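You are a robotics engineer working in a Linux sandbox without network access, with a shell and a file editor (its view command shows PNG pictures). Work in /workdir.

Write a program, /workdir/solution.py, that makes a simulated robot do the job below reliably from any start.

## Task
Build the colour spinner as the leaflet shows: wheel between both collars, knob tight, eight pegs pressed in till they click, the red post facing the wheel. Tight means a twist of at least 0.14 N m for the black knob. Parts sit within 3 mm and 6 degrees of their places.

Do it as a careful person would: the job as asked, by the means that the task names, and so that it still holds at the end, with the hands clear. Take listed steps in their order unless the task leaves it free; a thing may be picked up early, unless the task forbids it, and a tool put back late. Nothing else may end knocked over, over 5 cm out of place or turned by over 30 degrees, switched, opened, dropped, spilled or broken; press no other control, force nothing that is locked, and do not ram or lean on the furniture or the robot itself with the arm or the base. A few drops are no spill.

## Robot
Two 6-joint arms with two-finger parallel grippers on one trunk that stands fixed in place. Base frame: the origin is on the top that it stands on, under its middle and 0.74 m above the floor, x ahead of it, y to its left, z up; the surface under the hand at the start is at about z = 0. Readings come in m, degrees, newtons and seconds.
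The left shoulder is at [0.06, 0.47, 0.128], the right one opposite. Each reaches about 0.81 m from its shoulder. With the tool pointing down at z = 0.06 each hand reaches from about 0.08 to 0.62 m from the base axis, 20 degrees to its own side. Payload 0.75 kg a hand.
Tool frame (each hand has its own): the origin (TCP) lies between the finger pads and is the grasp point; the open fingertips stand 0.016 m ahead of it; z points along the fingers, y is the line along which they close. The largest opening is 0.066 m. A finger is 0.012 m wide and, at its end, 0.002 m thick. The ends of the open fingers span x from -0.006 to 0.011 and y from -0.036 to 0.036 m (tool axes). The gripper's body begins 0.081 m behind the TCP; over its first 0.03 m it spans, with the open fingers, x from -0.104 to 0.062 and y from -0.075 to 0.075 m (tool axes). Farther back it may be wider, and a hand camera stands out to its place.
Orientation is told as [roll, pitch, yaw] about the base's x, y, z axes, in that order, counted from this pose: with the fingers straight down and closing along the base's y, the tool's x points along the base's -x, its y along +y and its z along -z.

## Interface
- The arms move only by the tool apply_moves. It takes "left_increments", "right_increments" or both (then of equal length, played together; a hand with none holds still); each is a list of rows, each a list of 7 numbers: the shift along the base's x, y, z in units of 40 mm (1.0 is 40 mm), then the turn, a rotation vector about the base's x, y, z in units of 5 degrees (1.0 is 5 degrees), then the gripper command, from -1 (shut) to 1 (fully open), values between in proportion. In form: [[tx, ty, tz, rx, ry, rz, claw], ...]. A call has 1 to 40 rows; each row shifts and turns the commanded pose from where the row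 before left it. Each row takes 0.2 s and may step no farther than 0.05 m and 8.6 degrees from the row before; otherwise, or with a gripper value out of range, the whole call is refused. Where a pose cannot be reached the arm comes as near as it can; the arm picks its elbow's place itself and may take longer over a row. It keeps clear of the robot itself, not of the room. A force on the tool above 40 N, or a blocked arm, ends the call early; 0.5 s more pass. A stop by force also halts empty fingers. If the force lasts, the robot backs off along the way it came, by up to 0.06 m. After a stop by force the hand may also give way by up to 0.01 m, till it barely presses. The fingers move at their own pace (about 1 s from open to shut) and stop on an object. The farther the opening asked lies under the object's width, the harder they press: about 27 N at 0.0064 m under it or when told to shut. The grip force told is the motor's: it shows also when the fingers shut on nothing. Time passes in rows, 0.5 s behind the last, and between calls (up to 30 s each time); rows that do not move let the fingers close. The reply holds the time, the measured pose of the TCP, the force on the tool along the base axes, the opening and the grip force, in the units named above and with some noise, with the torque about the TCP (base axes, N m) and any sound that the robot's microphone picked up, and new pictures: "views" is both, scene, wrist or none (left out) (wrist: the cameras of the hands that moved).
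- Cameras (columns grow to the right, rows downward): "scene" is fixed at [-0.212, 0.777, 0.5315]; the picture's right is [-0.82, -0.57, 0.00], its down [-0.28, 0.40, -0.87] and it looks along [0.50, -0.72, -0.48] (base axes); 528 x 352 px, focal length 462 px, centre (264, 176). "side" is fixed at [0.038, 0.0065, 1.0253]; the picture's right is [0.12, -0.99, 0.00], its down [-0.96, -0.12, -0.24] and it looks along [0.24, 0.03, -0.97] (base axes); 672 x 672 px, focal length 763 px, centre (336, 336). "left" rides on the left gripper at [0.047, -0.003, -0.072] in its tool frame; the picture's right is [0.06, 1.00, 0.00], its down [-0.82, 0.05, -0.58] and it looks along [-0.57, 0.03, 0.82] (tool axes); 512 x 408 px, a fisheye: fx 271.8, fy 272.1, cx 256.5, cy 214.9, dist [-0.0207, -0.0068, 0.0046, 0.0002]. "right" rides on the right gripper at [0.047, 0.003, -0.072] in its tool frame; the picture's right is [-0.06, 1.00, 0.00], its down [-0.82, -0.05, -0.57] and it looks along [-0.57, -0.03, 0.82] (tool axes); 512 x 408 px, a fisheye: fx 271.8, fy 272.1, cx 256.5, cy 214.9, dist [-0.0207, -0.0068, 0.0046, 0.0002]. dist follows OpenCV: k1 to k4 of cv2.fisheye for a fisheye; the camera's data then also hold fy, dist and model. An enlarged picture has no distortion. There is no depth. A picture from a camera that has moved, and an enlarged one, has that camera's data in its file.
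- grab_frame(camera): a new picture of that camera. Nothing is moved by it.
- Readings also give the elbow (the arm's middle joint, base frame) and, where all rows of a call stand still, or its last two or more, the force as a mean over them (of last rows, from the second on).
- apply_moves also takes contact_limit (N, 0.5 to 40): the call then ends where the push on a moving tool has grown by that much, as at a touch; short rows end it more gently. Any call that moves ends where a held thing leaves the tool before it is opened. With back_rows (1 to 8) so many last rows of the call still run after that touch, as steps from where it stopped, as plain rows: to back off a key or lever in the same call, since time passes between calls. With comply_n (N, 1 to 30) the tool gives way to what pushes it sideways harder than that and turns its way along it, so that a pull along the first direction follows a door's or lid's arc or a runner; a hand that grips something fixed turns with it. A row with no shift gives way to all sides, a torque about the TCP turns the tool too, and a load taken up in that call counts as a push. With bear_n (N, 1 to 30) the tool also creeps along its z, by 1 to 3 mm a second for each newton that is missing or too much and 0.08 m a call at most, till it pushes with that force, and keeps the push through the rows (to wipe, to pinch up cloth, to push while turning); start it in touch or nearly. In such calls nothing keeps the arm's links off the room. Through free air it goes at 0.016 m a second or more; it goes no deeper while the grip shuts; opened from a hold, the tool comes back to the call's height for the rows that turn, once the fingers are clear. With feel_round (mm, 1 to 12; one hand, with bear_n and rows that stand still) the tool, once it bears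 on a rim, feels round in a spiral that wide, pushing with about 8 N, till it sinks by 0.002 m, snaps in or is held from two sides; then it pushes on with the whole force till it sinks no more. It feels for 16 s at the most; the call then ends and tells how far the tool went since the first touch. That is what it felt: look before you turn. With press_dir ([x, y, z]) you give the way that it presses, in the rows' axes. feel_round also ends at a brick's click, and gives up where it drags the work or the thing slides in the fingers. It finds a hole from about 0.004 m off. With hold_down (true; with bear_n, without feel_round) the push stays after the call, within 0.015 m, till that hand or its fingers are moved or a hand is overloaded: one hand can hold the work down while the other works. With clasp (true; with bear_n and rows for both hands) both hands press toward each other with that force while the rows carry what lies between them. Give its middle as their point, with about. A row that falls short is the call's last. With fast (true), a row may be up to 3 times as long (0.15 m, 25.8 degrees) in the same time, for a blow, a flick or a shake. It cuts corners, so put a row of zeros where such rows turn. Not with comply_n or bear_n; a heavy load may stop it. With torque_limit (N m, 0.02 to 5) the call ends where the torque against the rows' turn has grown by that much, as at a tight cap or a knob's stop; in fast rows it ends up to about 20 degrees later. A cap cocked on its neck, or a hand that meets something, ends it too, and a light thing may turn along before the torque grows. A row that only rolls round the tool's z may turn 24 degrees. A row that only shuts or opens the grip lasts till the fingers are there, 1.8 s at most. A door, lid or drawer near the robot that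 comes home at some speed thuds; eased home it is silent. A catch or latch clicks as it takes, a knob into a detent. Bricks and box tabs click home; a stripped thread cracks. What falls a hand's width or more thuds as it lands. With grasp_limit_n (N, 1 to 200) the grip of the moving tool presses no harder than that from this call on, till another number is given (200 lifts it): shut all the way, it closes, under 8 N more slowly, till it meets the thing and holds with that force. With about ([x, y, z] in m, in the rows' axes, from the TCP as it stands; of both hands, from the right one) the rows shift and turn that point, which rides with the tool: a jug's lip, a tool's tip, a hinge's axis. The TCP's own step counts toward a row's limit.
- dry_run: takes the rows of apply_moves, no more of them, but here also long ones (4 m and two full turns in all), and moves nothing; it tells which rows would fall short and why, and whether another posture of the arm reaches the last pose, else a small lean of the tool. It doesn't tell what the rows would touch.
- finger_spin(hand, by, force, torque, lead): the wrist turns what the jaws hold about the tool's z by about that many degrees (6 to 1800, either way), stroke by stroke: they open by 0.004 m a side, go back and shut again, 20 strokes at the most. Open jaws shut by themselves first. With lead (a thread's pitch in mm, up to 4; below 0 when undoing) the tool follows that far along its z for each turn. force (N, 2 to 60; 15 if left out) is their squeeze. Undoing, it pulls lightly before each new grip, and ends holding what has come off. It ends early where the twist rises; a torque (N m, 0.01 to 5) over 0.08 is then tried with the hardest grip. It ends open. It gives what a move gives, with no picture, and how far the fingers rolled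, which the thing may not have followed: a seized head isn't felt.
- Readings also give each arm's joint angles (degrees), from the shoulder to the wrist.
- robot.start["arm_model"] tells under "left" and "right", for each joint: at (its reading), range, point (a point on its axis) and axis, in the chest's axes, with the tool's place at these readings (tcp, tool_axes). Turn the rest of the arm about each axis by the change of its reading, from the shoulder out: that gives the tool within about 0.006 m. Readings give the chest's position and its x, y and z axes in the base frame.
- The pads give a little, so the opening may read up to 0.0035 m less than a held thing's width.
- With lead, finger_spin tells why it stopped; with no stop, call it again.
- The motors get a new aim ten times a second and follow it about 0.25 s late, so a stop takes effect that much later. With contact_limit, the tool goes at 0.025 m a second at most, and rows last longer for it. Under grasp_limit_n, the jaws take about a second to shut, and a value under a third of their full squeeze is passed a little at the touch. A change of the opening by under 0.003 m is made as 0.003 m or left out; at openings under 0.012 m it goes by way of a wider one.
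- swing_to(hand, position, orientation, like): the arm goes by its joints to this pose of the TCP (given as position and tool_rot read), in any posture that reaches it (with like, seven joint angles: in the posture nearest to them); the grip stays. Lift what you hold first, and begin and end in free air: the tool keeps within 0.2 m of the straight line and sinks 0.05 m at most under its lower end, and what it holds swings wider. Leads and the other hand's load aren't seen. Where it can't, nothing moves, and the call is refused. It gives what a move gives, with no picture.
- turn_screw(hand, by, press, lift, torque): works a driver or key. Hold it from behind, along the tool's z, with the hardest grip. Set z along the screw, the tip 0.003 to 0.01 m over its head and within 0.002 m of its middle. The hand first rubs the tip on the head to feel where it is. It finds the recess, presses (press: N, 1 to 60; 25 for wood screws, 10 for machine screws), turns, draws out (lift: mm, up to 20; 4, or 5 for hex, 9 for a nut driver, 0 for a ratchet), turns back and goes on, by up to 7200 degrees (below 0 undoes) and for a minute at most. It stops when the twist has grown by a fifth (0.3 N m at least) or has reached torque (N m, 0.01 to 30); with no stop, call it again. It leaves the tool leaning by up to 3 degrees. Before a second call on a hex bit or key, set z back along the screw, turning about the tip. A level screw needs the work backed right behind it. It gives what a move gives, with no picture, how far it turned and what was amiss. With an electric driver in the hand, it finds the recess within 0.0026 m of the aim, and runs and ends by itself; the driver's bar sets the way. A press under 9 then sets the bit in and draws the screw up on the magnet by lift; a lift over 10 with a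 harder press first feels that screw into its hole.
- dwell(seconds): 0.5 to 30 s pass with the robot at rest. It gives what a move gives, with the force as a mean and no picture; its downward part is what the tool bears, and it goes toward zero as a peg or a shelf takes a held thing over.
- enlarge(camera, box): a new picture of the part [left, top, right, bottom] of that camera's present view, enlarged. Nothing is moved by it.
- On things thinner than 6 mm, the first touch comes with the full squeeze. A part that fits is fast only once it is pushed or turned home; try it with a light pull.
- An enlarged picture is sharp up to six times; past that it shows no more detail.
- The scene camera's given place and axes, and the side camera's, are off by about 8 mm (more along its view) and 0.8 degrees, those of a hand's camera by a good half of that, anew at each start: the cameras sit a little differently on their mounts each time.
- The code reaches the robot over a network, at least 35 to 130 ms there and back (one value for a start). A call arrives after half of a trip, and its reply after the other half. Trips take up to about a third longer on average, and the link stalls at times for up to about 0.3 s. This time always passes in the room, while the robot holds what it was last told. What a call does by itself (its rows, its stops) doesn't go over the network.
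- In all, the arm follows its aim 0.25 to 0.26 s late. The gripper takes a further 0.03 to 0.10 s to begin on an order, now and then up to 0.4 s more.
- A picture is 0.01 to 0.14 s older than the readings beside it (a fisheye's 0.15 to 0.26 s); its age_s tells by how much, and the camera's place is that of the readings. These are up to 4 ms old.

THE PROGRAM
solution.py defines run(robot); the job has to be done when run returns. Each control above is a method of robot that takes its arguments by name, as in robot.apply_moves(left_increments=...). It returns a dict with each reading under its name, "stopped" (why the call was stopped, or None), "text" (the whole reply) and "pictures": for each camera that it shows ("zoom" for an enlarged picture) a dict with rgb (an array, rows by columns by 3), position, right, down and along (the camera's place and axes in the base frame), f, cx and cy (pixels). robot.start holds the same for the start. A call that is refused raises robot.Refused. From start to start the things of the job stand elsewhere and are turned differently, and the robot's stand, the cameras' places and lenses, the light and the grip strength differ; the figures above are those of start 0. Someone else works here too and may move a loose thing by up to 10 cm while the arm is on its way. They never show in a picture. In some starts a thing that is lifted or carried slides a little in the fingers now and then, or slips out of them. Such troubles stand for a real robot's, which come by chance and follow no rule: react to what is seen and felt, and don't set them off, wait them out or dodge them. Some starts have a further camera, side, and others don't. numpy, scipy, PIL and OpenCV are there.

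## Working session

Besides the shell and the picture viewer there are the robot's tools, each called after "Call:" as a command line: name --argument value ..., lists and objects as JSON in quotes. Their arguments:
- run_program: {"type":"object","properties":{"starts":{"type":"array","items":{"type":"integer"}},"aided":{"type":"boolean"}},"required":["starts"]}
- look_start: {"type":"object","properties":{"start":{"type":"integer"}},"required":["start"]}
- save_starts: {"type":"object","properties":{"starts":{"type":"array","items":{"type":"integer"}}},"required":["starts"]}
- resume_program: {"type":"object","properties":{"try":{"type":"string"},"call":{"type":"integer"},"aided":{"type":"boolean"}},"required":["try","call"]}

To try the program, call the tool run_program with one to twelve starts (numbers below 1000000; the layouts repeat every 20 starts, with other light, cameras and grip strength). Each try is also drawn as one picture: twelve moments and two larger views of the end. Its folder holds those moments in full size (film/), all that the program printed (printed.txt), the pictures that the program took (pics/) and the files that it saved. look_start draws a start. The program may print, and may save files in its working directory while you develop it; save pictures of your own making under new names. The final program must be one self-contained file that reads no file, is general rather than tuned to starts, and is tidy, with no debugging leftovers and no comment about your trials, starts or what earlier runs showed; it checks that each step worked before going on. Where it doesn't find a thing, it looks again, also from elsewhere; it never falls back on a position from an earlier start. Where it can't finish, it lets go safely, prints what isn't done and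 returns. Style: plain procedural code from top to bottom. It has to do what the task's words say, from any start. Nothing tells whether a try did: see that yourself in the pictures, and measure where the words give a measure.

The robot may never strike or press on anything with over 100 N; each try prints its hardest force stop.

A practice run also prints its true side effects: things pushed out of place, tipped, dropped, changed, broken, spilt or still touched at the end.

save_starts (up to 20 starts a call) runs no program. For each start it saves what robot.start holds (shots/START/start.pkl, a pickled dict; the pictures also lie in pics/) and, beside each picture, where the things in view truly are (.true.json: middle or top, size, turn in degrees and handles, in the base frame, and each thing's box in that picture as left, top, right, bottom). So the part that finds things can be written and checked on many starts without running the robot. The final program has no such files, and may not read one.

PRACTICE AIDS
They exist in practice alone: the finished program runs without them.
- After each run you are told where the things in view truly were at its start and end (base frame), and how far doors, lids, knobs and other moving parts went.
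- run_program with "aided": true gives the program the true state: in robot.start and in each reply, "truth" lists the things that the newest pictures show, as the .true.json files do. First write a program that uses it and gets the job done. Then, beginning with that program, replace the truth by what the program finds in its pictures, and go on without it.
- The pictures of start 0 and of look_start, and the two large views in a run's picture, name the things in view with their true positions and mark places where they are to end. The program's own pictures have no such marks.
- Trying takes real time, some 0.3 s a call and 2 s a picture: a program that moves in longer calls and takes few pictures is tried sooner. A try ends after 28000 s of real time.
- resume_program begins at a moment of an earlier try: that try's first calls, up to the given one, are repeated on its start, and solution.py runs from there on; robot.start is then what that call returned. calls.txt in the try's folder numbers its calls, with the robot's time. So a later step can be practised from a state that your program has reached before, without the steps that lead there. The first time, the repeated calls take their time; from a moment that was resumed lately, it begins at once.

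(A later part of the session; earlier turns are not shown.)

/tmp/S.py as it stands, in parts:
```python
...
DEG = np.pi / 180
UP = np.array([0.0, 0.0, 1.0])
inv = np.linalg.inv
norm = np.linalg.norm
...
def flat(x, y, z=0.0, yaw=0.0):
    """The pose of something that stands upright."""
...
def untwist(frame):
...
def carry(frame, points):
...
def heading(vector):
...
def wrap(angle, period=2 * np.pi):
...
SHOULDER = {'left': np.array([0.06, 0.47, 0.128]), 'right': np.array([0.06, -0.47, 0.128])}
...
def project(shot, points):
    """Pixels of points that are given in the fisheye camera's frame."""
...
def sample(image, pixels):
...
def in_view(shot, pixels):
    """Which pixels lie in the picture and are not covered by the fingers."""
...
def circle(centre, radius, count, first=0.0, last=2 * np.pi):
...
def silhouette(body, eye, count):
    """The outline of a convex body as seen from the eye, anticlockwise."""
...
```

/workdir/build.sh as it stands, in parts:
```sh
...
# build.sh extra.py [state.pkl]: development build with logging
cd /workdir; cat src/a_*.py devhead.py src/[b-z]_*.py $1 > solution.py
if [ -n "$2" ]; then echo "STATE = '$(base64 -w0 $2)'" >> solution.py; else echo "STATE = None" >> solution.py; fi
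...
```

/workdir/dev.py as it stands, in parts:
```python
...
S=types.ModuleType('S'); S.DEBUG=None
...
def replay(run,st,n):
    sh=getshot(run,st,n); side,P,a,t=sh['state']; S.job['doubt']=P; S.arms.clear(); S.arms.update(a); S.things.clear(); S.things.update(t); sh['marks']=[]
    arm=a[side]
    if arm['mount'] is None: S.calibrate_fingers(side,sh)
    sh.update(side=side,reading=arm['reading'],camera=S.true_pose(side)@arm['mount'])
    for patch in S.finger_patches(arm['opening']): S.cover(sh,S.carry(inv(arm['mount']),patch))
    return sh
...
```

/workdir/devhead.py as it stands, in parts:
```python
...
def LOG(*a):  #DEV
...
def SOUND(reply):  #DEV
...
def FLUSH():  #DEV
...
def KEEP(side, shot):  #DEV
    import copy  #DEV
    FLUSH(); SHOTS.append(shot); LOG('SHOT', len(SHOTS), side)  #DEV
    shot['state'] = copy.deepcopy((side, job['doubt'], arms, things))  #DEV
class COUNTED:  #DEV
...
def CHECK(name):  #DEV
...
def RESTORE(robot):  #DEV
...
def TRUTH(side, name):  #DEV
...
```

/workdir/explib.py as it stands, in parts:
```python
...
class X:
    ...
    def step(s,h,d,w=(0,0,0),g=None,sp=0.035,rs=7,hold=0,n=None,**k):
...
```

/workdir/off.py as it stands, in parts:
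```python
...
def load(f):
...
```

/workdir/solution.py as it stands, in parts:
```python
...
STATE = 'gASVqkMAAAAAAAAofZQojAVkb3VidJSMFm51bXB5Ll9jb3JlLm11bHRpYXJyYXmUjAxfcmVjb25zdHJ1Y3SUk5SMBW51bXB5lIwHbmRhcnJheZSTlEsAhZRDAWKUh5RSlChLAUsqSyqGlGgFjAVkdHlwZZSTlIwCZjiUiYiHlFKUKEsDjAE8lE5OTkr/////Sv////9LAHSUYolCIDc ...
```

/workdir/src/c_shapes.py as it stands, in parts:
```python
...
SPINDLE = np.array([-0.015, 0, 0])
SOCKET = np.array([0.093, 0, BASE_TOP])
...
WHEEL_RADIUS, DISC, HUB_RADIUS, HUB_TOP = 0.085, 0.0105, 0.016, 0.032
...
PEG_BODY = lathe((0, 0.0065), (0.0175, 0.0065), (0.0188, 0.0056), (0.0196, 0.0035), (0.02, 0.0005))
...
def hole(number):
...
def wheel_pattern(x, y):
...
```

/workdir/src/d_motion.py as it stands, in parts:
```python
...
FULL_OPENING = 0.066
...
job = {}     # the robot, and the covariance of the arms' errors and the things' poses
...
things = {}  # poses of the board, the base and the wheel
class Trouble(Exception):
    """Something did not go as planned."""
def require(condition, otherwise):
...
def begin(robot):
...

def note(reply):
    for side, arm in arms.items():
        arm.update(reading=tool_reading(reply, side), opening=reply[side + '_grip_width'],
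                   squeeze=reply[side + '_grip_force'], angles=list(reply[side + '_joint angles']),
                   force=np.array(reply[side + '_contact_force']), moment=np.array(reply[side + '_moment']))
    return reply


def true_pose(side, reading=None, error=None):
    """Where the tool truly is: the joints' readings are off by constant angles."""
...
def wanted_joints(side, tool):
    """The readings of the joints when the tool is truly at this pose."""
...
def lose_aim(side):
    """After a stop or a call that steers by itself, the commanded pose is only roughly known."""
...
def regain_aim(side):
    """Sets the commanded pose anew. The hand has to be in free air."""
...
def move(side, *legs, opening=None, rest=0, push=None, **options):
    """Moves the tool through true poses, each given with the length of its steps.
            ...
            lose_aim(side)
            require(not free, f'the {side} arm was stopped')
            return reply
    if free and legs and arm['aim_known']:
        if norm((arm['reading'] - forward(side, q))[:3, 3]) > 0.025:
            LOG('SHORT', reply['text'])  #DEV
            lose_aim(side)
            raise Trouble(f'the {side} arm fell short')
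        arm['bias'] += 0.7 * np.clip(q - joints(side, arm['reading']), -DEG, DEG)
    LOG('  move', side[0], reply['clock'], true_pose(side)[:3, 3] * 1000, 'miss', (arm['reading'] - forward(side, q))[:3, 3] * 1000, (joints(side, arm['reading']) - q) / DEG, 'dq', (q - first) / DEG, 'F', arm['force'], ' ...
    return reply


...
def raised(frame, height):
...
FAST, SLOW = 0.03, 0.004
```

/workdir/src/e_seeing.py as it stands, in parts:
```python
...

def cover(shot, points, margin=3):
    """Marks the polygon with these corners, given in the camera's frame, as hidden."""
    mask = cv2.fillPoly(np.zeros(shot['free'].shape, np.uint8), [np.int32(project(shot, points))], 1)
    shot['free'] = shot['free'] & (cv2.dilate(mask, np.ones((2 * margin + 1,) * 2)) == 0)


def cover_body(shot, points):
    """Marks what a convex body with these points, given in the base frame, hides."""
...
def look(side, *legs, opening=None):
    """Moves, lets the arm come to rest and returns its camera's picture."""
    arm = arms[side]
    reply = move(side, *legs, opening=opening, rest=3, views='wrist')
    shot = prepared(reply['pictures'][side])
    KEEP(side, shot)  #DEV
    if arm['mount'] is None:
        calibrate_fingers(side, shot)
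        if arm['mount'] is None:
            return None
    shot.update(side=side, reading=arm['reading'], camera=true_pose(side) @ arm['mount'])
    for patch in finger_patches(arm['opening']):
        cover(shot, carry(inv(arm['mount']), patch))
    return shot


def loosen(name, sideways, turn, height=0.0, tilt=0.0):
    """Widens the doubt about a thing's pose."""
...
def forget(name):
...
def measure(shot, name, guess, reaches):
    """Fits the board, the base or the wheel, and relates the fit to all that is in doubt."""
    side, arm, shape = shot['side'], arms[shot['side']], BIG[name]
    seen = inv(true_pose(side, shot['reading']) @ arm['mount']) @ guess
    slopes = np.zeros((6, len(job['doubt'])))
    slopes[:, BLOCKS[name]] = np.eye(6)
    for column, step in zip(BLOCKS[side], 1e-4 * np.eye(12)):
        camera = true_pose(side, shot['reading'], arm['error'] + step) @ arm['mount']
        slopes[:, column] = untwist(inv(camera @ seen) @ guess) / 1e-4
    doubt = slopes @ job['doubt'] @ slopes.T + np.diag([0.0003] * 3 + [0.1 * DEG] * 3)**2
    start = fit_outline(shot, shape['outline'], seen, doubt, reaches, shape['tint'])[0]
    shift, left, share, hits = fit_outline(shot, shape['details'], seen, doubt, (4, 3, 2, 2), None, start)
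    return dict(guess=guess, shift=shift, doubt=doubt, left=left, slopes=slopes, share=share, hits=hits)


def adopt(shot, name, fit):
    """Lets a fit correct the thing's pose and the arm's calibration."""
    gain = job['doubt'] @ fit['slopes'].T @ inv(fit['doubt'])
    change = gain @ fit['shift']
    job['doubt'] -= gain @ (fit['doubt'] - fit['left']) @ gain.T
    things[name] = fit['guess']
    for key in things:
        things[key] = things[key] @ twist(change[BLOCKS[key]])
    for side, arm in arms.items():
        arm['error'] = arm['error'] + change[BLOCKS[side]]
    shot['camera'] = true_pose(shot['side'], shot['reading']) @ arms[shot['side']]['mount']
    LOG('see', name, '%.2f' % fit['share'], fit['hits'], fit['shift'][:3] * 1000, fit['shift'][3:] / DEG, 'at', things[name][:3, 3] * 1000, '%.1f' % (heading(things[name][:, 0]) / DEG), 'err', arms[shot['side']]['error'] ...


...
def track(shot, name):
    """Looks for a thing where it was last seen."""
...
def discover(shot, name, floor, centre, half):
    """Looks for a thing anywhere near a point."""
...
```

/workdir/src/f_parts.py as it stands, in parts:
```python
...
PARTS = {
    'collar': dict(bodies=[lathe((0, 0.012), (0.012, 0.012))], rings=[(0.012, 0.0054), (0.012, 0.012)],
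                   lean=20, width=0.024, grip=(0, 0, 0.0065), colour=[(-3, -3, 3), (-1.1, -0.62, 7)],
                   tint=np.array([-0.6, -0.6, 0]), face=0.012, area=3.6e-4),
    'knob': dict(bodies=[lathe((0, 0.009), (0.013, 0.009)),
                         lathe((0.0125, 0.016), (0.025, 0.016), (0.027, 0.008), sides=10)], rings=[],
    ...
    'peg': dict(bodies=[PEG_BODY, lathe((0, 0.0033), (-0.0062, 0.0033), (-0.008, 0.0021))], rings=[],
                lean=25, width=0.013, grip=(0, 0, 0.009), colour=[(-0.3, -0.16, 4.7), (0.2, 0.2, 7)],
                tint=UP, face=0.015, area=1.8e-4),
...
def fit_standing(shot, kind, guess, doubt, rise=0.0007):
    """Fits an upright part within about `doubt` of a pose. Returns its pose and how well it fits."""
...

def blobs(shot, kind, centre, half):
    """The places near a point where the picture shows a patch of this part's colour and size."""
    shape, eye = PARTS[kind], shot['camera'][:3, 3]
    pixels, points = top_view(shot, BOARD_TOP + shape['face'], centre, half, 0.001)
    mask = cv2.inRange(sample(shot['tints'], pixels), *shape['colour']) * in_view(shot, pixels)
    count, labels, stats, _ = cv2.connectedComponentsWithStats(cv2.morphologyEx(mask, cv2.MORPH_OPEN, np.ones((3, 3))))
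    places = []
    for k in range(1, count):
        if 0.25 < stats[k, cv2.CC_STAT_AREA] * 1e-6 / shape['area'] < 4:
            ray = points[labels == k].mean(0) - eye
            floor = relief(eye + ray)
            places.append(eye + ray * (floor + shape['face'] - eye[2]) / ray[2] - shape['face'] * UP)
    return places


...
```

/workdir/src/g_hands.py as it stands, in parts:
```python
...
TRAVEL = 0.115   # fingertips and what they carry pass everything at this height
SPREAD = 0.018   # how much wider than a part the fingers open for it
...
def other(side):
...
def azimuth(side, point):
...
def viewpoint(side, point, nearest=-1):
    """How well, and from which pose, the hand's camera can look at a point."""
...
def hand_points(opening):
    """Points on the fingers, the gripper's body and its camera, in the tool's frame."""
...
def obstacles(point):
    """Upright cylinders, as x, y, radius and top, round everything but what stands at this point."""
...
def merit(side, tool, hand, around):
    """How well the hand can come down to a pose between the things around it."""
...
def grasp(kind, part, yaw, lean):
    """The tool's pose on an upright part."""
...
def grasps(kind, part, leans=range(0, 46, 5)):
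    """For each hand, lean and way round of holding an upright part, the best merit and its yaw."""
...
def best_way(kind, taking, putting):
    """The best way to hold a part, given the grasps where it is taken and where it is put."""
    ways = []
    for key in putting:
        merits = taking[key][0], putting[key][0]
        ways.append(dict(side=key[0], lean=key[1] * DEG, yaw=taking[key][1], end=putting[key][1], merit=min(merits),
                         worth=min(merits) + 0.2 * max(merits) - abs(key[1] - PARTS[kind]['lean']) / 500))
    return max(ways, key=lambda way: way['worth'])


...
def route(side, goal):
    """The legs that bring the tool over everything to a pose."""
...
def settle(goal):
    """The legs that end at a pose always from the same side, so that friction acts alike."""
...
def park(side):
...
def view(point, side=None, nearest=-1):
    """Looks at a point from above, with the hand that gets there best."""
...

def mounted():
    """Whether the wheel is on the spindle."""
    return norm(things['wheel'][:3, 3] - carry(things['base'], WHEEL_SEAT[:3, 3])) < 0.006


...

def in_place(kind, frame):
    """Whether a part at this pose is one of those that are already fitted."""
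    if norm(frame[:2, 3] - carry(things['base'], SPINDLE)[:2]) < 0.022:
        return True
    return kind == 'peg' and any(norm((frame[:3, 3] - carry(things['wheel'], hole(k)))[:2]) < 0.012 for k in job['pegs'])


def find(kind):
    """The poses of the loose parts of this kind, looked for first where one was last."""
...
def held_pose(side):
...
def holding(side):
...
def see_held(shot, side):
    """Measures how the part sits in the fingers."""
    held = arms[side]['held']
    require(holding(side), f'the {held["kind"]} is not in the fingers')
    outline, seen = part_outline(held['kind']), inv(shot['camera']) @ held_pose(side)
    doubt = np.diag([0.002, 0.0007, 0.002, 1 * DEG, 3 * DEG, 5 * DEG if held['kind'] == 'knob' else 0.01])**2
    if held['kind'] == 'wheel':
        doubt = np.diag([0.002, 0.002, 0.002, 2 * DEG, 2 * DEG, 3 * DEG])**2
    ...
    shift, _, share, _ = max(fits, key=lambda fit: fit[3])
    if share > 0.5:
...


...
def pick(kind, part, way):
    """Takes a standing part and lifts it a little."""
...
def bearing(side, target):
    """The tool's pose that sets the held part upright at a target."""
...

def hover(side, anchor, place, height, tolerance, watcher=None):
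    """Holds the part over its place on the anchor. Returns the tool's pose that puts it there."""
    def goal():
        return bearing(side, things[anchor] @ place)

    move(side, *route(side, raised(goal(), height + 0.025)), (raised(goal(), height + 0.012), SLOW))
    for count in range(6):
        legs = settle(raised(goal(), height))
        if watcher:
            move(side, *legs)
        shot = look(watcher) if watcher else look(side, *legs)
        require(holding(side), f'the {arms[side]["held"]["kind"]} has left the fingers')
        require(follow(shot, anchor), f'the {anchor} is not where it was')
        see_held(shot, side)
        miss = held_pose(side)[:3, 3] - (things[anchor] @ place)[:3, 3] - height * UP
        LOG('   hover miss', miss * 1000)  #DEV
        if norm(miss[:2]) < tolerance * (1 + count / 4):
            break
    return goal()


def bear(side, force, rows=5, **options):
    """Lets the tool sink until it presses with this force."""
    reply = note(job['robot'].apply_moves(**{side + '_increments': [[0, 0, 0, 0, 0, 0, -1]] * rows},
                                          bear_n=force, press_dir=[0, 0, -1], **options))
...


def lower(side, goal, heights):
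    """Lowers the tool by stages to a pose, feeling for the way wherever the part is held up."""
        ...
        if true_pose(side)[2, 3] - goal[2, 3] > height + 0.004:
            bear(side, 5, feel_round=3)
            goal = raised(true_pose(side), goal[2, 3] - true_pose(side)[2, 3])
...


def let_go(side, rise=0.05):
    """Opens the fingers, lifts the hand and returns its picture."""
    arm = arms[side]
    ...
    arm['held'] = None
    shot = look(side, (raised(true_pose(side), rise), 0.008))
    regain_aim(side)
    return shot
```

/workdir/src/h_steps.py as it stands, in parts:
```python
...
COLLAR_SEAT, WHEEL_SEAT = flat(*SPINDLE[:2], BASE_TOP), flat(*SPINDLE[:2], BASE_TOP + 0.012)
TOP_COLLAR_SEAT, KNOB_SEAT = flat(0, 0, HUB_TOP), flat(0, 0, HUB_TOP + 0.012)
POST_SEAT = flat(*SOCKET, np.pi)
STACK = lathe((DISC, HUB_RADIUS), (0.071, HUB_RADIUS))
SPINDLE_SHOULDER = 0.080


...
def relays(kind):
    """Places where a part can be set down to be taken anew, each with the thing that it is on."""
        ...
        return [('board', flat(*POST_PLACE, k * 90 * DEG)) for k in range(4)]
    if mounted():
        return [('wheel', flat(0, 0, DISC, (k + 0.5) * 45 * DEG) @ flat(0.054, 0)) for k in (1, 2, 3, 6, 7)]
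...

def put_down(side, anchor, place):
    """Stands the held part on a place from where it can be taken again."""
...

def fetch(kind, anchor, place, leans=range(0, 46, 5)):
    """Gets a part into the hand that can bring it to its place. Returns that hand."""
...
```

View /workdir/start0/pics/000_side.png

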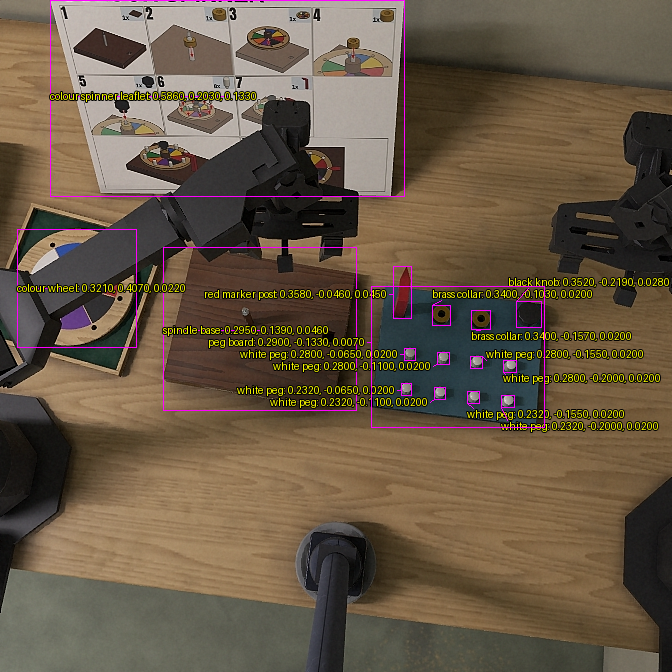

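```bash
cd /workdir; python3 - <<'E'
p='src/d_motion.py'; s=open(p).read()
s=s.replace('''def note(reply):
    for side''','''def note(reply):
    job['snapped'] = job.get('snapped') or 'snap' in reply['text'] or 'click' in reply['text']
    for side''')
s=s.replace("arm['bias'] += 0.7 * np.clip","arm['bias'] += 0.5 * np.clip")
open(p,'w').write(s)

p='src/g_hands.py'; s=open(p).read()
a=s.index('def mounted():'); b=s.index('def in_place(')
s=s[:a]+'''def unhidden(shot, name):
    """The picture without the parts of it where something stands in front of this thing."""
    hiding = [carry(held_pose(side), body) for side, arm in arms.items() if arm['held']
              for body in PARTS[arm['held']['kind']]['bodies']]
    if job['mounted'] and name != 'board':
        bodies = [STACK] + [PEG_BODY + hole(k) for k in job['pegs']] + PARTS['wheel']['bodies'] * (name == 'base')
        hiding += [carry(things['wheel'], body) for body in bodies]
    rest = dict(shot)
    for points in hiding:
        cover_body(rest, points)
    return rest


def tie(name):
    """Once the wheel is on the spindle, the base and the wheel shift together."""
    if job['mounted'] and name != 'board':
        gap = (things['wheel'][:3, 3] - carry(things['base'], SPINDLE))[:2]
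        things['base' if name == 'wheel' else 'wheel'][:2, 3] += gap if name == 'wheel' else -gap


def follow(shot, name):
    """Keeps up with the board, the base or the wheel, which may have shifted a little."""
    loosen(name, 0.0015, *((4 * DEG, 0.0002, 0.2 * DEG) if name == 'wheel' else (0.3 * DEG,)))
    shot.setdefault('marks', [])  #DEV
    found = track(unhidden(shot, name), name)
    tie(name)
    return found


def count_sectors(shot):
    """Tells by the sectors' colours which of the wheel's eight holes is which."""
    middles = circle(DISC * UP, 0.048, 8)[0]
    pixels = project(shot, carry(inv(camera(shot)) @ things['wheel'], middles))
    tints, colours = sample(shot['tints'], pixels[None])[0, :, :2], wheel_pattern(*middles.T[:2, None])[0][0, :, :2]
    costs = [np.minimum(norm(tints - np.roll(colours, k, 0), axis=1), 1) @ in_view(shot, pixels) for k in range(8)]
    LOG('sectors', np.array(costs))  #DEV
    if min(costs) < costs[0] - 1:
        things['wheel'] = things['wheel'] @ flat(0, 0, 0, np.argmin(costs) * 45 * DEG)


def locate(name, side=None):
    """Makes sure where the board, the base or the wheel is. Returns the picture that shows it."""
    last = things[name][:3, 3].copy()
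    for aside in ((0, 0), (0, -0.1), (0, 0.1), (0.08, 0), (-0.08, 0)):
        shot = view(last[:2] + aside, side)
        found = follow(shot, name)
        if not found and job['mounted'] and name != 'board':
            found = discover(shot, 'wheel', things['wheel'][2, 3], last, 0.14)
            tie('wheel')
            found = found and (name == 'wheel' or discover(unhidden(shot, name), name, 0, things[name][:3, 3], 0.04))
        elif not found:
            found = discover(shot, name, last[2], last, 0.14)
        if found:
            if name == 'wheel':
                count_sectors(unhidden(shot, name))
            return shot
    raise Trouble(f'the {name} is not to be found')


'''+s[b:]
a=s.index('def hover('); b=s.index('def bear(')
s=s[:a]+'''def hover(side, anchor, place, height, tolerance, watcher=None):
    """Holds the part over its place on the anchor. Returns the tool's pose that puts it there."""
    def goal():
        return bearing(side, things[anchor] @ place)

    def check(*legs):
        if watcher:
            move(side, *legs)
        shot = look(watcher) if watcher else look(side, *legs)
        see_held(shot, side)
        require(follow(shot, anchor), f'the {anchor} is not where it was')

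    if norm((goal() - true_pose(side))[:2, 3]) > 0.012:
        check(*route(side, raised(goal(), max(height + 0.02, TRAVEL - (things[anchor] @ place)[2, 3]))))
    for count in range(5):
        check(*settle(raised(goal(), height)))
        miss = held_pose(side)[:3, 3] - (things[anchor] @ place)[:3, 3] - height * UP
        LOG('   hover miss', miss * 1000)  #DEV
        if norm(miss[:2]) < tolerance * (1 + count / 4):
            break
    return goal()


'''+s[b:]
a=s.index('def bear('); b=s.index('def lower(')
s=s[:a]+'''def feel_round(side):
    """Lets the tool feel round in a small spiral until the part sinks."""
    reply = note(job['robot'].apply_moves(**{side + '_increments': [[0, 0, 0, 0, 0, 0, -1]] * 5},
                                          bear_n=5, press_dir=[0, 0, -1], feel_round=3))
    lose_aim(side)
    LOG('  BEAR', reply['clock'], true_pose(side)[:3, 3] * 1000, 'part', held_pose(side)[:3, 3] * 1000, arms[side]['force'], SOUND(reply))  #DEV


'''+s[b:]
s=s.replace("bear(side, 5, feel_round=3)","feel_round(side)")
s=s.replace('''    """Opens the fingers, lifts the hand and returns its picture."""''','''    """Opens the fingers and lifts the hand."""''')
s=s.replace('''    shot = look(side, (raised(true_pose(side), rise), 0.008))
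    regain_aim(side)
    return shot
''','''    move(side, (raised(true_pose(side), rise), 0.008), push=0)
    regain_aim(side)
''')
s=s.replace("inv(shot['camera'])","inv(camera(shot))")
open(p,'w').write(s)

p='src/e_seeing.py'; s=open(p).read()
s=s.replace('''def cover(shot''','''def camera(shot):
    """Where the camera was when it took this picture."""
    return true_pose(shot['side'], shot['reading']) @ arms[shot['side']]['mount']


def cover(shot''',1)
s=s.replace("shot.update(side=side, reading=arm['reading'], camera=true_pose(side) @ arm['mount'])","shot.update(side=side, reading=arm['reading'])")
s=s.replace("    shot['camera'] = true_pose(shot['side'], shot['reading']) @ arms[shot['side']]['mount']\n","")
s=s.replace("seen = inv(true_pose(side, shot['reading']) @ arm['mount']) @ guess","seen = inv(camera(shot)) @ guess")
s=s.replace("""        camera = true_pose(side, shot['reading'], arm['error'] + step) @ arm['mount']
        slopes[:, column] = untwist(inv(camera @ seen) @ guess) / 1e-4""","""        shifted = true_pose(side, shot['reading'], arm['error'] + step) @ arm['mount']
        slopes[:, column] = untwist(inv(shifted @ seen) @ guess) / 1e-4""")
s=s.replace("shot['camera']","camera(shot)")
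open(p,'w').write(s)
for p in ('src/c_shapes.py','src/f_parts.py'):
    s=open(p).read().replace("shot['camera']","camera(shot)"); open(p,'w').write(s)
p='src/f_parts.py'; s=open(p).read().replace("grip=(0, 0, 0.009)","grip=(0, 0, 0.005)"); open(p,'w').write(s)

p='src/h_steps.py'; s=open(p).read()
a=s.index('def fetch(')
s=s[:a].replace("if mounted():","if job['mounted']:")+'''def fetch(kind, putting):
    """Gets a part into a hand that can take one of these grasps at its place. Returns that hand."""
    for side, arm in arms.items():
        if arm['held']:
            way = arm['held']['way']
            if putting.get(way['key'], (-1,))[0] > -0.1:
                way['end'] = putting[way['key']][1]
                return side
            set_aside(side)
    for _ in range(2):
        part = things['wheel'] if kind == 'wheel' else min(find(kind), key=lambda frame: norm(frame[:3, 3] - SHOULDER['right']))
        taking = grasps(kind, part)
        way, detours = best_way(kind, taking, putting), []
        if way['merit'] < 0.4 and kind != 'wheel':
            for relay in relays(kind):
                between = grasps(kind, things[relay[0]] @ relay[1])
                first, second = best_way(kind, taking, between), best_way(kind, between, putting)
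                detours.append((min(first['merit'], second['merit']), first, relay))
        best = max(detours, key=lambda detour: detour[0], default=(-np.inf,))
        if best[0] < way['merit'] + 0.1:
            require(way['merit'] > -0.1, f'the {kind} is out of reach')
            pick(kind, part, way)
            return way['side']
        require(best[0] > -0.1, f'the {kind} is out of reach')
        pick(kind, part, best[1])
        put_down(best[1]['side'], *best[2])
    raise Trouble(f'the {kind} is still out of reach')


def set_aside(side):
    """Stands the held part on the place that this hand reaches best."""
    kind, way = arms[side]['held']['kind'], arms[side]['held']['way']
    (_, way['end']), relay = max(((grasps(kind, things[anchor] @ place)[way['key']], (anchor, place))
                                  for anchor, place in relays(kind)), key=lambda option: option[0])
    put_down(side, *relay)


def thread_on(side, anchor, place, watcher=None):
    """Slides the held collar or wheel down the spindle to its place."""
    to_shoulder = things['base'][2, 3] + SPINDLE_SHOULDER - (things[anchor] @ place)[2, 3]
    goal = hover(side, anchor, place, to_shoulder + 0.018, 0.0008, watcher)
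    left = lower(side, goal, [to_shoulder - 0.006, 0.001])
    require(left < to_shoulder - 0.003, 'the part does not go over the spindle')


def stands_at(kind, anchor, place, side=None):
    """Looks whether a part of this kind stands at a place on the anchor."""
    shot = locate(anchor, side)
    target = things[anchor] @ place
    found, share = fit_standing(shot, kind, target, 0.001, 0.002)
    LOG('   seated', kind, (found - target)[:3, 3] * 1000, '%.2f' % share, '%.2f' % coloured(shot, kind, found))  #DEV
    return share > 0.45 and coloured(shot, kind, found) > 0.4 and norm((found - target)[:3, 3]) < 0.003


def add_collar(anchor, place):
    if not stands_at('collar', anchor, place, 'right'):
        side = fetch('collar', grasps('collar', things[anchor] @ place))
        thread_on(side, anchor, place)
        let_go(side)
        require(stands_at('collar', anchor, place, side), 'the collar is not seated')


def wheel_is_on():
    locate('base', 'left')
    if not arms['left']['held']:
        locate('wheel', 'left')
    return norm(things['wheel'][:3, 3] - (things['base'] @ WHEEL_SEAT)[:3, 3]) < 0.003


def add_wheel():
    if not wheel_is_on():
        side = fetch('wheel', grasps('wheel', things['base'] @ WHEEL_SEAT, [0]))
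        watcher = other(side)
        move(watcher, *route(watcher, viewpoint(watcher, carry(things['base'], SPINDLE), 0.15)[1]), opening=FULL_OPENING)
        thread_on(side, 'base', WHEEL_SEAT, watcher)
        things['wheel'] = flat(*(things['base'] @ WHEEL_SEAT)[:3, 3], heading(held_pose(side)[:, 0]))
        forget('wheel')
        let_go(side, 0.09)
        require(wheel_is_on(), 'the wheel is not seated')
    job['mounted'] = True


def screw_down(side):
    """Turns the held knob, stroke by stroke, to its stop. It is pressed so that the base stays put."""
    arm, centre = arms[side], (things['wheel'] @ raised(KNOB_SEAT, 0.005))[:3, 3]
    ahead = azimuth(side, centre)

    def at(turn):
        return grasp('knob', flat(*centre), ahead + turn * DEG, 0), FAST

    def present():
        return wrap(heading(true_pose(side)[:, 1]) - 90 * DEG - ahead) / DEG

    for stroke in range(16):
        push = 12 if stroke else 4
        move(side, at(present()), push=push, rest=2)
        reply = move(side, *map(at, np.linspace(present(), -STROKE, 9)[1:]), push=push, torque_limit=0.3)
        if reply['stopped']:
            move(side, (at(present() - 12)[0], SLOW), push=16)
        twisting = np.mean([move(side, push=push, rest=1)[side + '_moment'][2] for _ in range(1 + 2 * bool(reply['stopped']))])
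        LOG('  STROKE', stroke, '%.2f' % twisting, held_pose(side)[:3, 3] * 1000); TRUTH(side, ('knob', 'base')) if reply['stopped'] or stroke == 0 else 0  #DEV
        move(side, at(present()), push=0, rest=1)
        if reply['stopped'] and twisting > 0.3:
            return True
        move(side, opening=0.044, rest=3)
        move(side, *map(at, np.linspace(present(), STROKE, 9)[1:]), push=0)
        move(side, opening=0, rest=4)
        if not holding(side):
            break
    return False


def add_knob():
    locate('wheel', 'left')
    side = fetch('knob', grasps('knob', things['wheel'] @ KNOB_SEAT, [0]))
    goal = hover(side, 'wheel', KNOB_SEAT, 0.018, 0.0006)
    move(side, (raised(goal, 0.005), SLOW), push=0)
    tight = screw_down(side)
    let_go(side)
    require(tight and stands_at('knob', 'wheel', KNOB_SEAT, side), 'the knob is not tight')


def near_holes(wheel):
    """The free holes that face the right arm when the wheel is at this pose, best first."""
    facing = heading(SHOULDER['right'] - wheel[:3, 3]) + 10 * DEG
    angles = {k: abs(wrap(heading(wheel[:, 0]) + k * 45 * DEG - facing)) for k in range(8) if k not in job['pegs']}
    return sorted((k for k in angles if angles[k] < 70 * DEG), key=angles.get)


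def turn_wheel():
    """Turns the wheel by a fitted peg, between open fingers, so that free holes come within reach."""
    wheel, width = things['wheel'], PARTS['peg']['width'] + 0.007
    hand, plans = hand_points(width), []
    for turn in np.array([45, -45, 90, -90, 125, -125]) * DEG:
        gain = len(near_holes(wheel @ flat(0, 0, 0, turn))) - abs(turn) / 10
        for k in job['pegs']:
            pegs = [wheel @ flat(0, 0, 0, k * 45 * DEG + share * turn) @ flat(*hole(0) + 0.003 * UP) for share in np.linspace(0, 1, 9)]
            for side, lean, way in ((side, lean, way) for side in arms for lean in (0, 20 * DEG) for way in (0, np.pi)):
                path = [grasp('peg', peg, heading(peg[:, 0]) + way, lean) for peg in pegs]
                if arms[side]['held'] is None and np.ptp([wanted_joints(side, tool)[5] for tool in path]) < np.pi:
                    worst = min(merit(side, tool, hand, obstacles(pegs[0][:3, 3])[:2]) for tool in path[::4])
                    plans.append((min(worst, 0.3) * 10 + gain + worst / 10, side, path, turn))
    _, side, path, turn = max(plans, key=lambda plan: plan[0])
    LOG('TURN', side, turn / DEG, _)  #DEV
    park(other(side))
    before = things['wheel']
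    require(follow(look(side, *route(side, raised(path[0], 0.03)), opening=width), 'wheel'), 'the wheel is not where it was')
    path = [things['wheel'] @ inv(before) @ tool for tool in path]
    move(side, *[(tool, SLOW) for tool in path], push=0, rest=3)
    move(side, (raised(path[-1], 0.04), 0.008), push=0)
    things['wheel'] = things['wheel'] @ flat(0, 0, 0, turn - np.sign(turn) * 3 * DEG)


def press_in(side, goal):
    """Presses the held peg down ever harder. Returns whether it snapped in."""
    job['snapped'] = False
    for push in (5, 9, 13, 17):
        move(side, (raised(goal, 0.004), SLOW), push=push, rest=2)
        LOG('  PRESS', push, carry(flat(0, 0, 0, -arms[side]['held']['way']['end']), (true_pose(side) - goal)[:3, 3]) * 1000, arms[side]['force'], job['snapped'])  #DEV
        if job['snapped'] or (push > 5 and true_pose(side)[2, 3] - goal[2, 3] > 0.0055):
            break
    move(side, (raised(true_pose(side), 0.001), SLOW), push=0, rest=1)
    return job['snapped']


def add_peg():
    locate('wheel', 'right')
    if not near_holes(things['wheel']):
        turn_wheel()
        locate('wheel', 'right')
        require(near_holes(things['wheel']), 'the wheel did not turn')
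    number = near_holes(things['wheel'])[0]
    place = flat(*hole(number))
    side = fetch('peg', grasps('peg', things['wheel'] @ place))
    for _ in range(5):
        if press_in(side, hover(side, 'wheel', place, 0.015, 0.0008)):
            job['pegs'].append(number)
            let_go(side)
            return
        move(side, (raised(true_pose(side), 0.015), SLOW), push=0)
        regain_aim(side)
    raise Trouble('the peg does not snap in')


def add_post():
    if not stands_at('post', 'base', POST_SEAT):
        side = fetch('post', {key: value for key, value in grasps('post', things['base'] @ POST_SEAT).items() if key[2] == 0})
        goal = hover(side, 'base', POST_SEAT, 0.023, 0.0007)
        require(lower(side, goal, [0.008]) < 0.012, 'the post does not enter its socket')
        for push in (8, 14, 20, 26):
            move(side, (goal, SLOW), push=push, rest=2)
            LOG('  PRESS', push, (true_pose(side) - goal)[:3, 3] * 1000, arms[side]['force']); TRUTH(side, 'post')  #DEV
        move(side, (true_pose(side), SLOW), push=0, rest=1)
        let_go(side)
        require(stands_at('post', 'base', POST_SEAT, side), 'the post is not seated')


STEPS = [('finding the parts', survey),
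         ('the lower collar', lambda: add_collar('base', COLLAR_SEAT)),
         ('the wheel', add_wheel),
         ('the upper collar', lambda: add_collar('wheel', TOP_COLLAR_SEAT)),
         ('the knob', add_knob),
         *[(f'peg {count}', add_peg) for count in range(1, 9)],
         ('the red post', add_post)]


def recover():
    """Brings both hands up into free air, open unless they hold a part."""
    for side, arm in arms.items():
        if not holding(side):
            arm['held'] = None
            move(side, opening=min(max(arm['opening'], 0.012) + SPREAD, FULL_OPENING), rest=3)
        rise = TRAVEL + 0.016 + (arm['held']['hang'] if arm['held'] else 0) - true_pose(side)[2, 3]
        if rise > 0:
            move(side, (raised(true_pose(side), rise), 0.008), push=0)
        regain_aim(side)


def attempt(step):
    """Tries a step several times. Returns whether it got done."""
    for count in range(5):
        try:
            if count:
                recover()
            step()
            return True
        except (Trouble, job['robot'].Refused) as trouble:
            print(f'Trying again: {trouble}.')
            LOG('TROUBLE', trouble)  #DEV
    return False


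def run(robot):
    begin(robot)
    job['robot'] = COUNTED(robot)  #DEV
    job.update({'done': 0, 'mounted': False, 'pegs': [], 'loose': {}, 'left on': {}})
    if STATE: RESTORE(robot)  #DEV
    for side in arms:
        regain_aim(side)
    CHECK(job['done'])  #DEV
    while job['done'] < len(STEPS) and attempt(STEPS[job['done']][1]):
        job['done'] += 1
        CHECK(job['done'])  #DEV
    FLUSH()  #DEV
    for side in arms:
        park(side)
    missing = [name for name, _ in STEPS[job['done']:]]
    print('Not done: ' + ', '.join(missing) + '.' if missing else 'The colour spinner is built.')
'''
s=s.replace("POST_SEAT = flat(*SOCKET, np.pi)","POST_SEAT = flat(*SOCKET - 0.006 * UP, np.pi)")
s=s.replace("SPINDLE_SHOULDER = 0.080","SPINDLE_SHOULDER = 0.080\nSTROKE = 140  # degrees to either side")
open(p,'w').write(s)

p='src/g_hands.py'; s=open(p).read()
s=s.replace("ways.append(dict(side=key[0],","ways.append(dict(key=key, side=key[0],")
open(p,'w').write(s)
p='src/f_parts.py'; s=open(p).read()
s=s.replace('''def blobs(''','''def coloured(shot, kind, frame):
    """The share of a part's outline, drawn in a little, that shows the part's colour."""
    seen, points = inv(camera(shot)) @ frame, []
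    for body in PARTS[kind]['bodies']:
        rim = silhouette(np.maximum(body, [-1, -1, 0]), inv(seen)[:3, 3], 24)[0]
        points += [0.7 * rim + 0.3 * rim.mean(0)] * int(body[:, 2].max() > 0)
    pixels = project(shot, carry(seen, np.vstack(points)))
    return (cv2.inRange(sample(shot['tints'], pixels[None]), *PARTS[kind]['colour'])[0] > 0).mean()


def blobs(''')
open(p,'w').write(s)
p='dev.py'; s=open(p).read().replace(",camera=S.true_pose(side)@arm['mount'])",")"); s=s.replace("S.things.update(t); sh['marks']=[]","S.things.update(t); sh['marks']=[]; S.job.update(sh.get('job',{}))"); open(p,'w').write(s)
p='devhead.py'; s=open(p).read().replace("    shot['state'] = copy","    shot['job'] = copy.deepcopy({k: v for k, v in job.items() if k != 'robot'})  #DEV\n    shot['state'] = copy"); open(p,'w').write(s)
E
./build.sh ""; grep -n "mounted()" src/*.py; grep -n "'text'" shots/0/start.pkl | head -1; python3 -c "
import pickle; s=pickle.load(open('shots/0/start.pkl','rb')); print(s.keys()); print(s.get('text','')[:1500])"
```

```text
dict_keys(['stopped', 'text', 'clock', 'left_position', 'left_tool_rot', 'left_contact_force', 'left_moment', 'left_grip_width', 'left_grip_force', 'left_joint angles', 'left_elbow', 'right_position', 'right_tool_rot', 'right_contact_force', 'right_moment', 'right_grip_width', 'right_grip_force', 'right_joint angles', 'right_elbow', 'chest position', 'chest axes', 'pictures', 'arm_model'])
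clock: 0.0
left_position: [0.3398, 0.0939, 0.2145]
left_tool_rot: [1.1, 0.8, -0.3]
left_contact_force: [-0.7, 0.5, -1.0]
left_moment: [-0.04, -0.01, 0.05]
left_grip_width: 0.0659
left_grip_force: 0.0
left_joint angles: [53.3, 23.9, 0.0, 59.3, 0.0, 98.2, 53.0]
left_elbow: [0.1651, 0.329, 0.3777]
right_position: [0.3357, -0.2488, 0.2738]
right_tool_rot: [-0.6, 0.9, 0.2]
right_contact_force: [0.2, 0.4, 0.2]
right_moment: [0.01, -0.01, 0.02]
right_grip_width: 0.0659
right_grip_force: 0.0
right_joint angles: [38.6, 0.2, 0.0, 81.0, 0.1, 99.9, 38.4]
right_elbow: [0.108, -0.4321, 0.4278]
chest position: [0.0, -0.0, 0.1279]
chest axes: [[1.0, 0.0004, 0.0], [-0.0004, 1.0, 0.0], [0.0, 0.0, 1.0]]
```

```bash
cd /workdir; ls; wc -l src/*.py; cat build.sh; cat devhead.py
```

```text
__pycache__
build.sh
dev.py
devhead.py
ds.py
explib.py
fit0.py
kin.py
layouts.pkl
mont.py
off.py
pics
plot.py
runs
shots
show.py
solution.py
src
start0
t1.py
t10.py
t11.py
t12.py
t13.py
t14.py
t15.py
t16.py
t17.py
t18.py
t19.py
t2.py
t20.py
t21.py
t22.py
t23.py
t24.py
t3.py
t4.py
t5.py
t6.py
t7.py
t8.py
t9.py
v
x1.py
x2.py
x3.py
x4.py
x5.py
x6.py
x7.py
x8.py
x9.py
xhead.py
   89 src/a_geometry.py
  158 src/b_edges.py
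  141 src/c_shapes.py
  148 src/d_motion.py
  124 src/e_seeing.py
  108 src/f_parts.py
  344 src/g_hands.py
  298 src/h_steps.py
 1410 total
#!/bin/bash
# build.sh extra.py [state.pkl]: development build with logging
cd /workdir; cat src/a_*.py devhead.py src/[b-z]_*.py $1 > solution.py
if [ -n "$2" ]; then echo "STATE = '$(base64 -w0 $2)'" >> solution.py; else echo "STATE = None" >> solution.py; fi
python3 -m py_compile solution.py


import pickle, time  #DEV
np.set_printoptions(precision=1, suppress=True, linewidth=250)  #DEV
SHOTS = []  #DEV
def LOG(*a):  #DEV
    with open('log.txt', 'a') as f: print(*[np.round(x, 2) if isinstance(x, np.ndarray) and abs(x).max() < 2 else x for x in a], file=f)  #DEV
def SOUND(reply):  #DEV
    return ' | '.join(l for l in reply['text'].split('\n') if not l.startswith(('left', 'right', 'chest', 'clock', 'hardest', 'stops so')))[:300]  #DEV
def DEBUG(shot, frame, points, visible, hits):  #DEV
    shot.setdefault('marks', []).append((project(shot, carry(frame, points)), visible, hits))  #DEV
def FLUSH():  #DEV
    if SHOTS and SHOTS[-1]:  #DEV
        shot = SHOTS[-1]; SHOTS[-1] = None  #DEV
        pickle.dump({k: v for k, v in shot.items() if k not in ('plain', 'tints', 'rgb', 'free')} | {'png': cv2.imencode('.png', shot['rgb'][:, :, ::-1])[1]}, open('shot%03d.pkl' % len(SHOTS), 'wb'))  #DEV
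def KEEP(side, shot):  #DEV
    import copy  #DEV
    FLUSH(); SHOTS.append(shot); LOG('SHOT', len(SHOTS), side)  #DEV
    shot['job'] = copy.deepcopy({k: v for k, v in job.items() if k != 'robot'})  #DEV
    shot['state'] = copy.deepcopy((side, job['doubt'], arms, things))  #DEV
class COUNTED:  #DEV
    def __init__(self, robot, n=0): self.robot, self.n, self.start, self.Refused = robot, n, robot.start, robot.Refused  #DEV
    def __getattr__(self, name):  #DEV
        self.n += 1  #DEV
        def call(**k):  #DEV
            r = getattr(self.robot, name)(**k)  #DEV
            with open('replies.pkl', 'ab') as f: pickle.dump((self.n, name, {a: b for a, b in k.items() if 'incre' not in a}, {s: (a['command'], a['aim_known'], a['way']) for s, a in arms.items()}, {a: b for a, b in r.items() if a != 'pictures'}), f)  #DEV
            return r  #DEV
        return call  #DEV
def CHECK(name):  #DEV
    LOG('CHECK', name, 'call', job['robot'].n)  #DEV
    pickle.dump(({k: v for k, v in job.items() if k != 'robot'}, arms, things, job['robot'].n), open('state%03d.pkl' % job['robot'].n, 'wb'))  #DEV
def RESTORE(robot):  #DEV
    import base64  #DEV
    j, a, t, n = pickle.loads(base64.b64decode(STATE)); job.update(j, robot=COUNTED(robot, n)); arms.update(a); things.update(t)  #DEV
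def TRUTH(side, name):  #DEV
    if 'truth' in job['robot'].start:  #DEV
        for t in job['robot'].grab_frame(camera=side).get('truth', []):  #DEV
            if any(n in t['name'] for n in ([name] if isinstance(name, str) else name)) and (name != 'peg' or t['centre'][2] > 0.03): LOG('   TRUTH', t['name'], t['centre'], t['yaw'], t['tilt'])  #DEV
```

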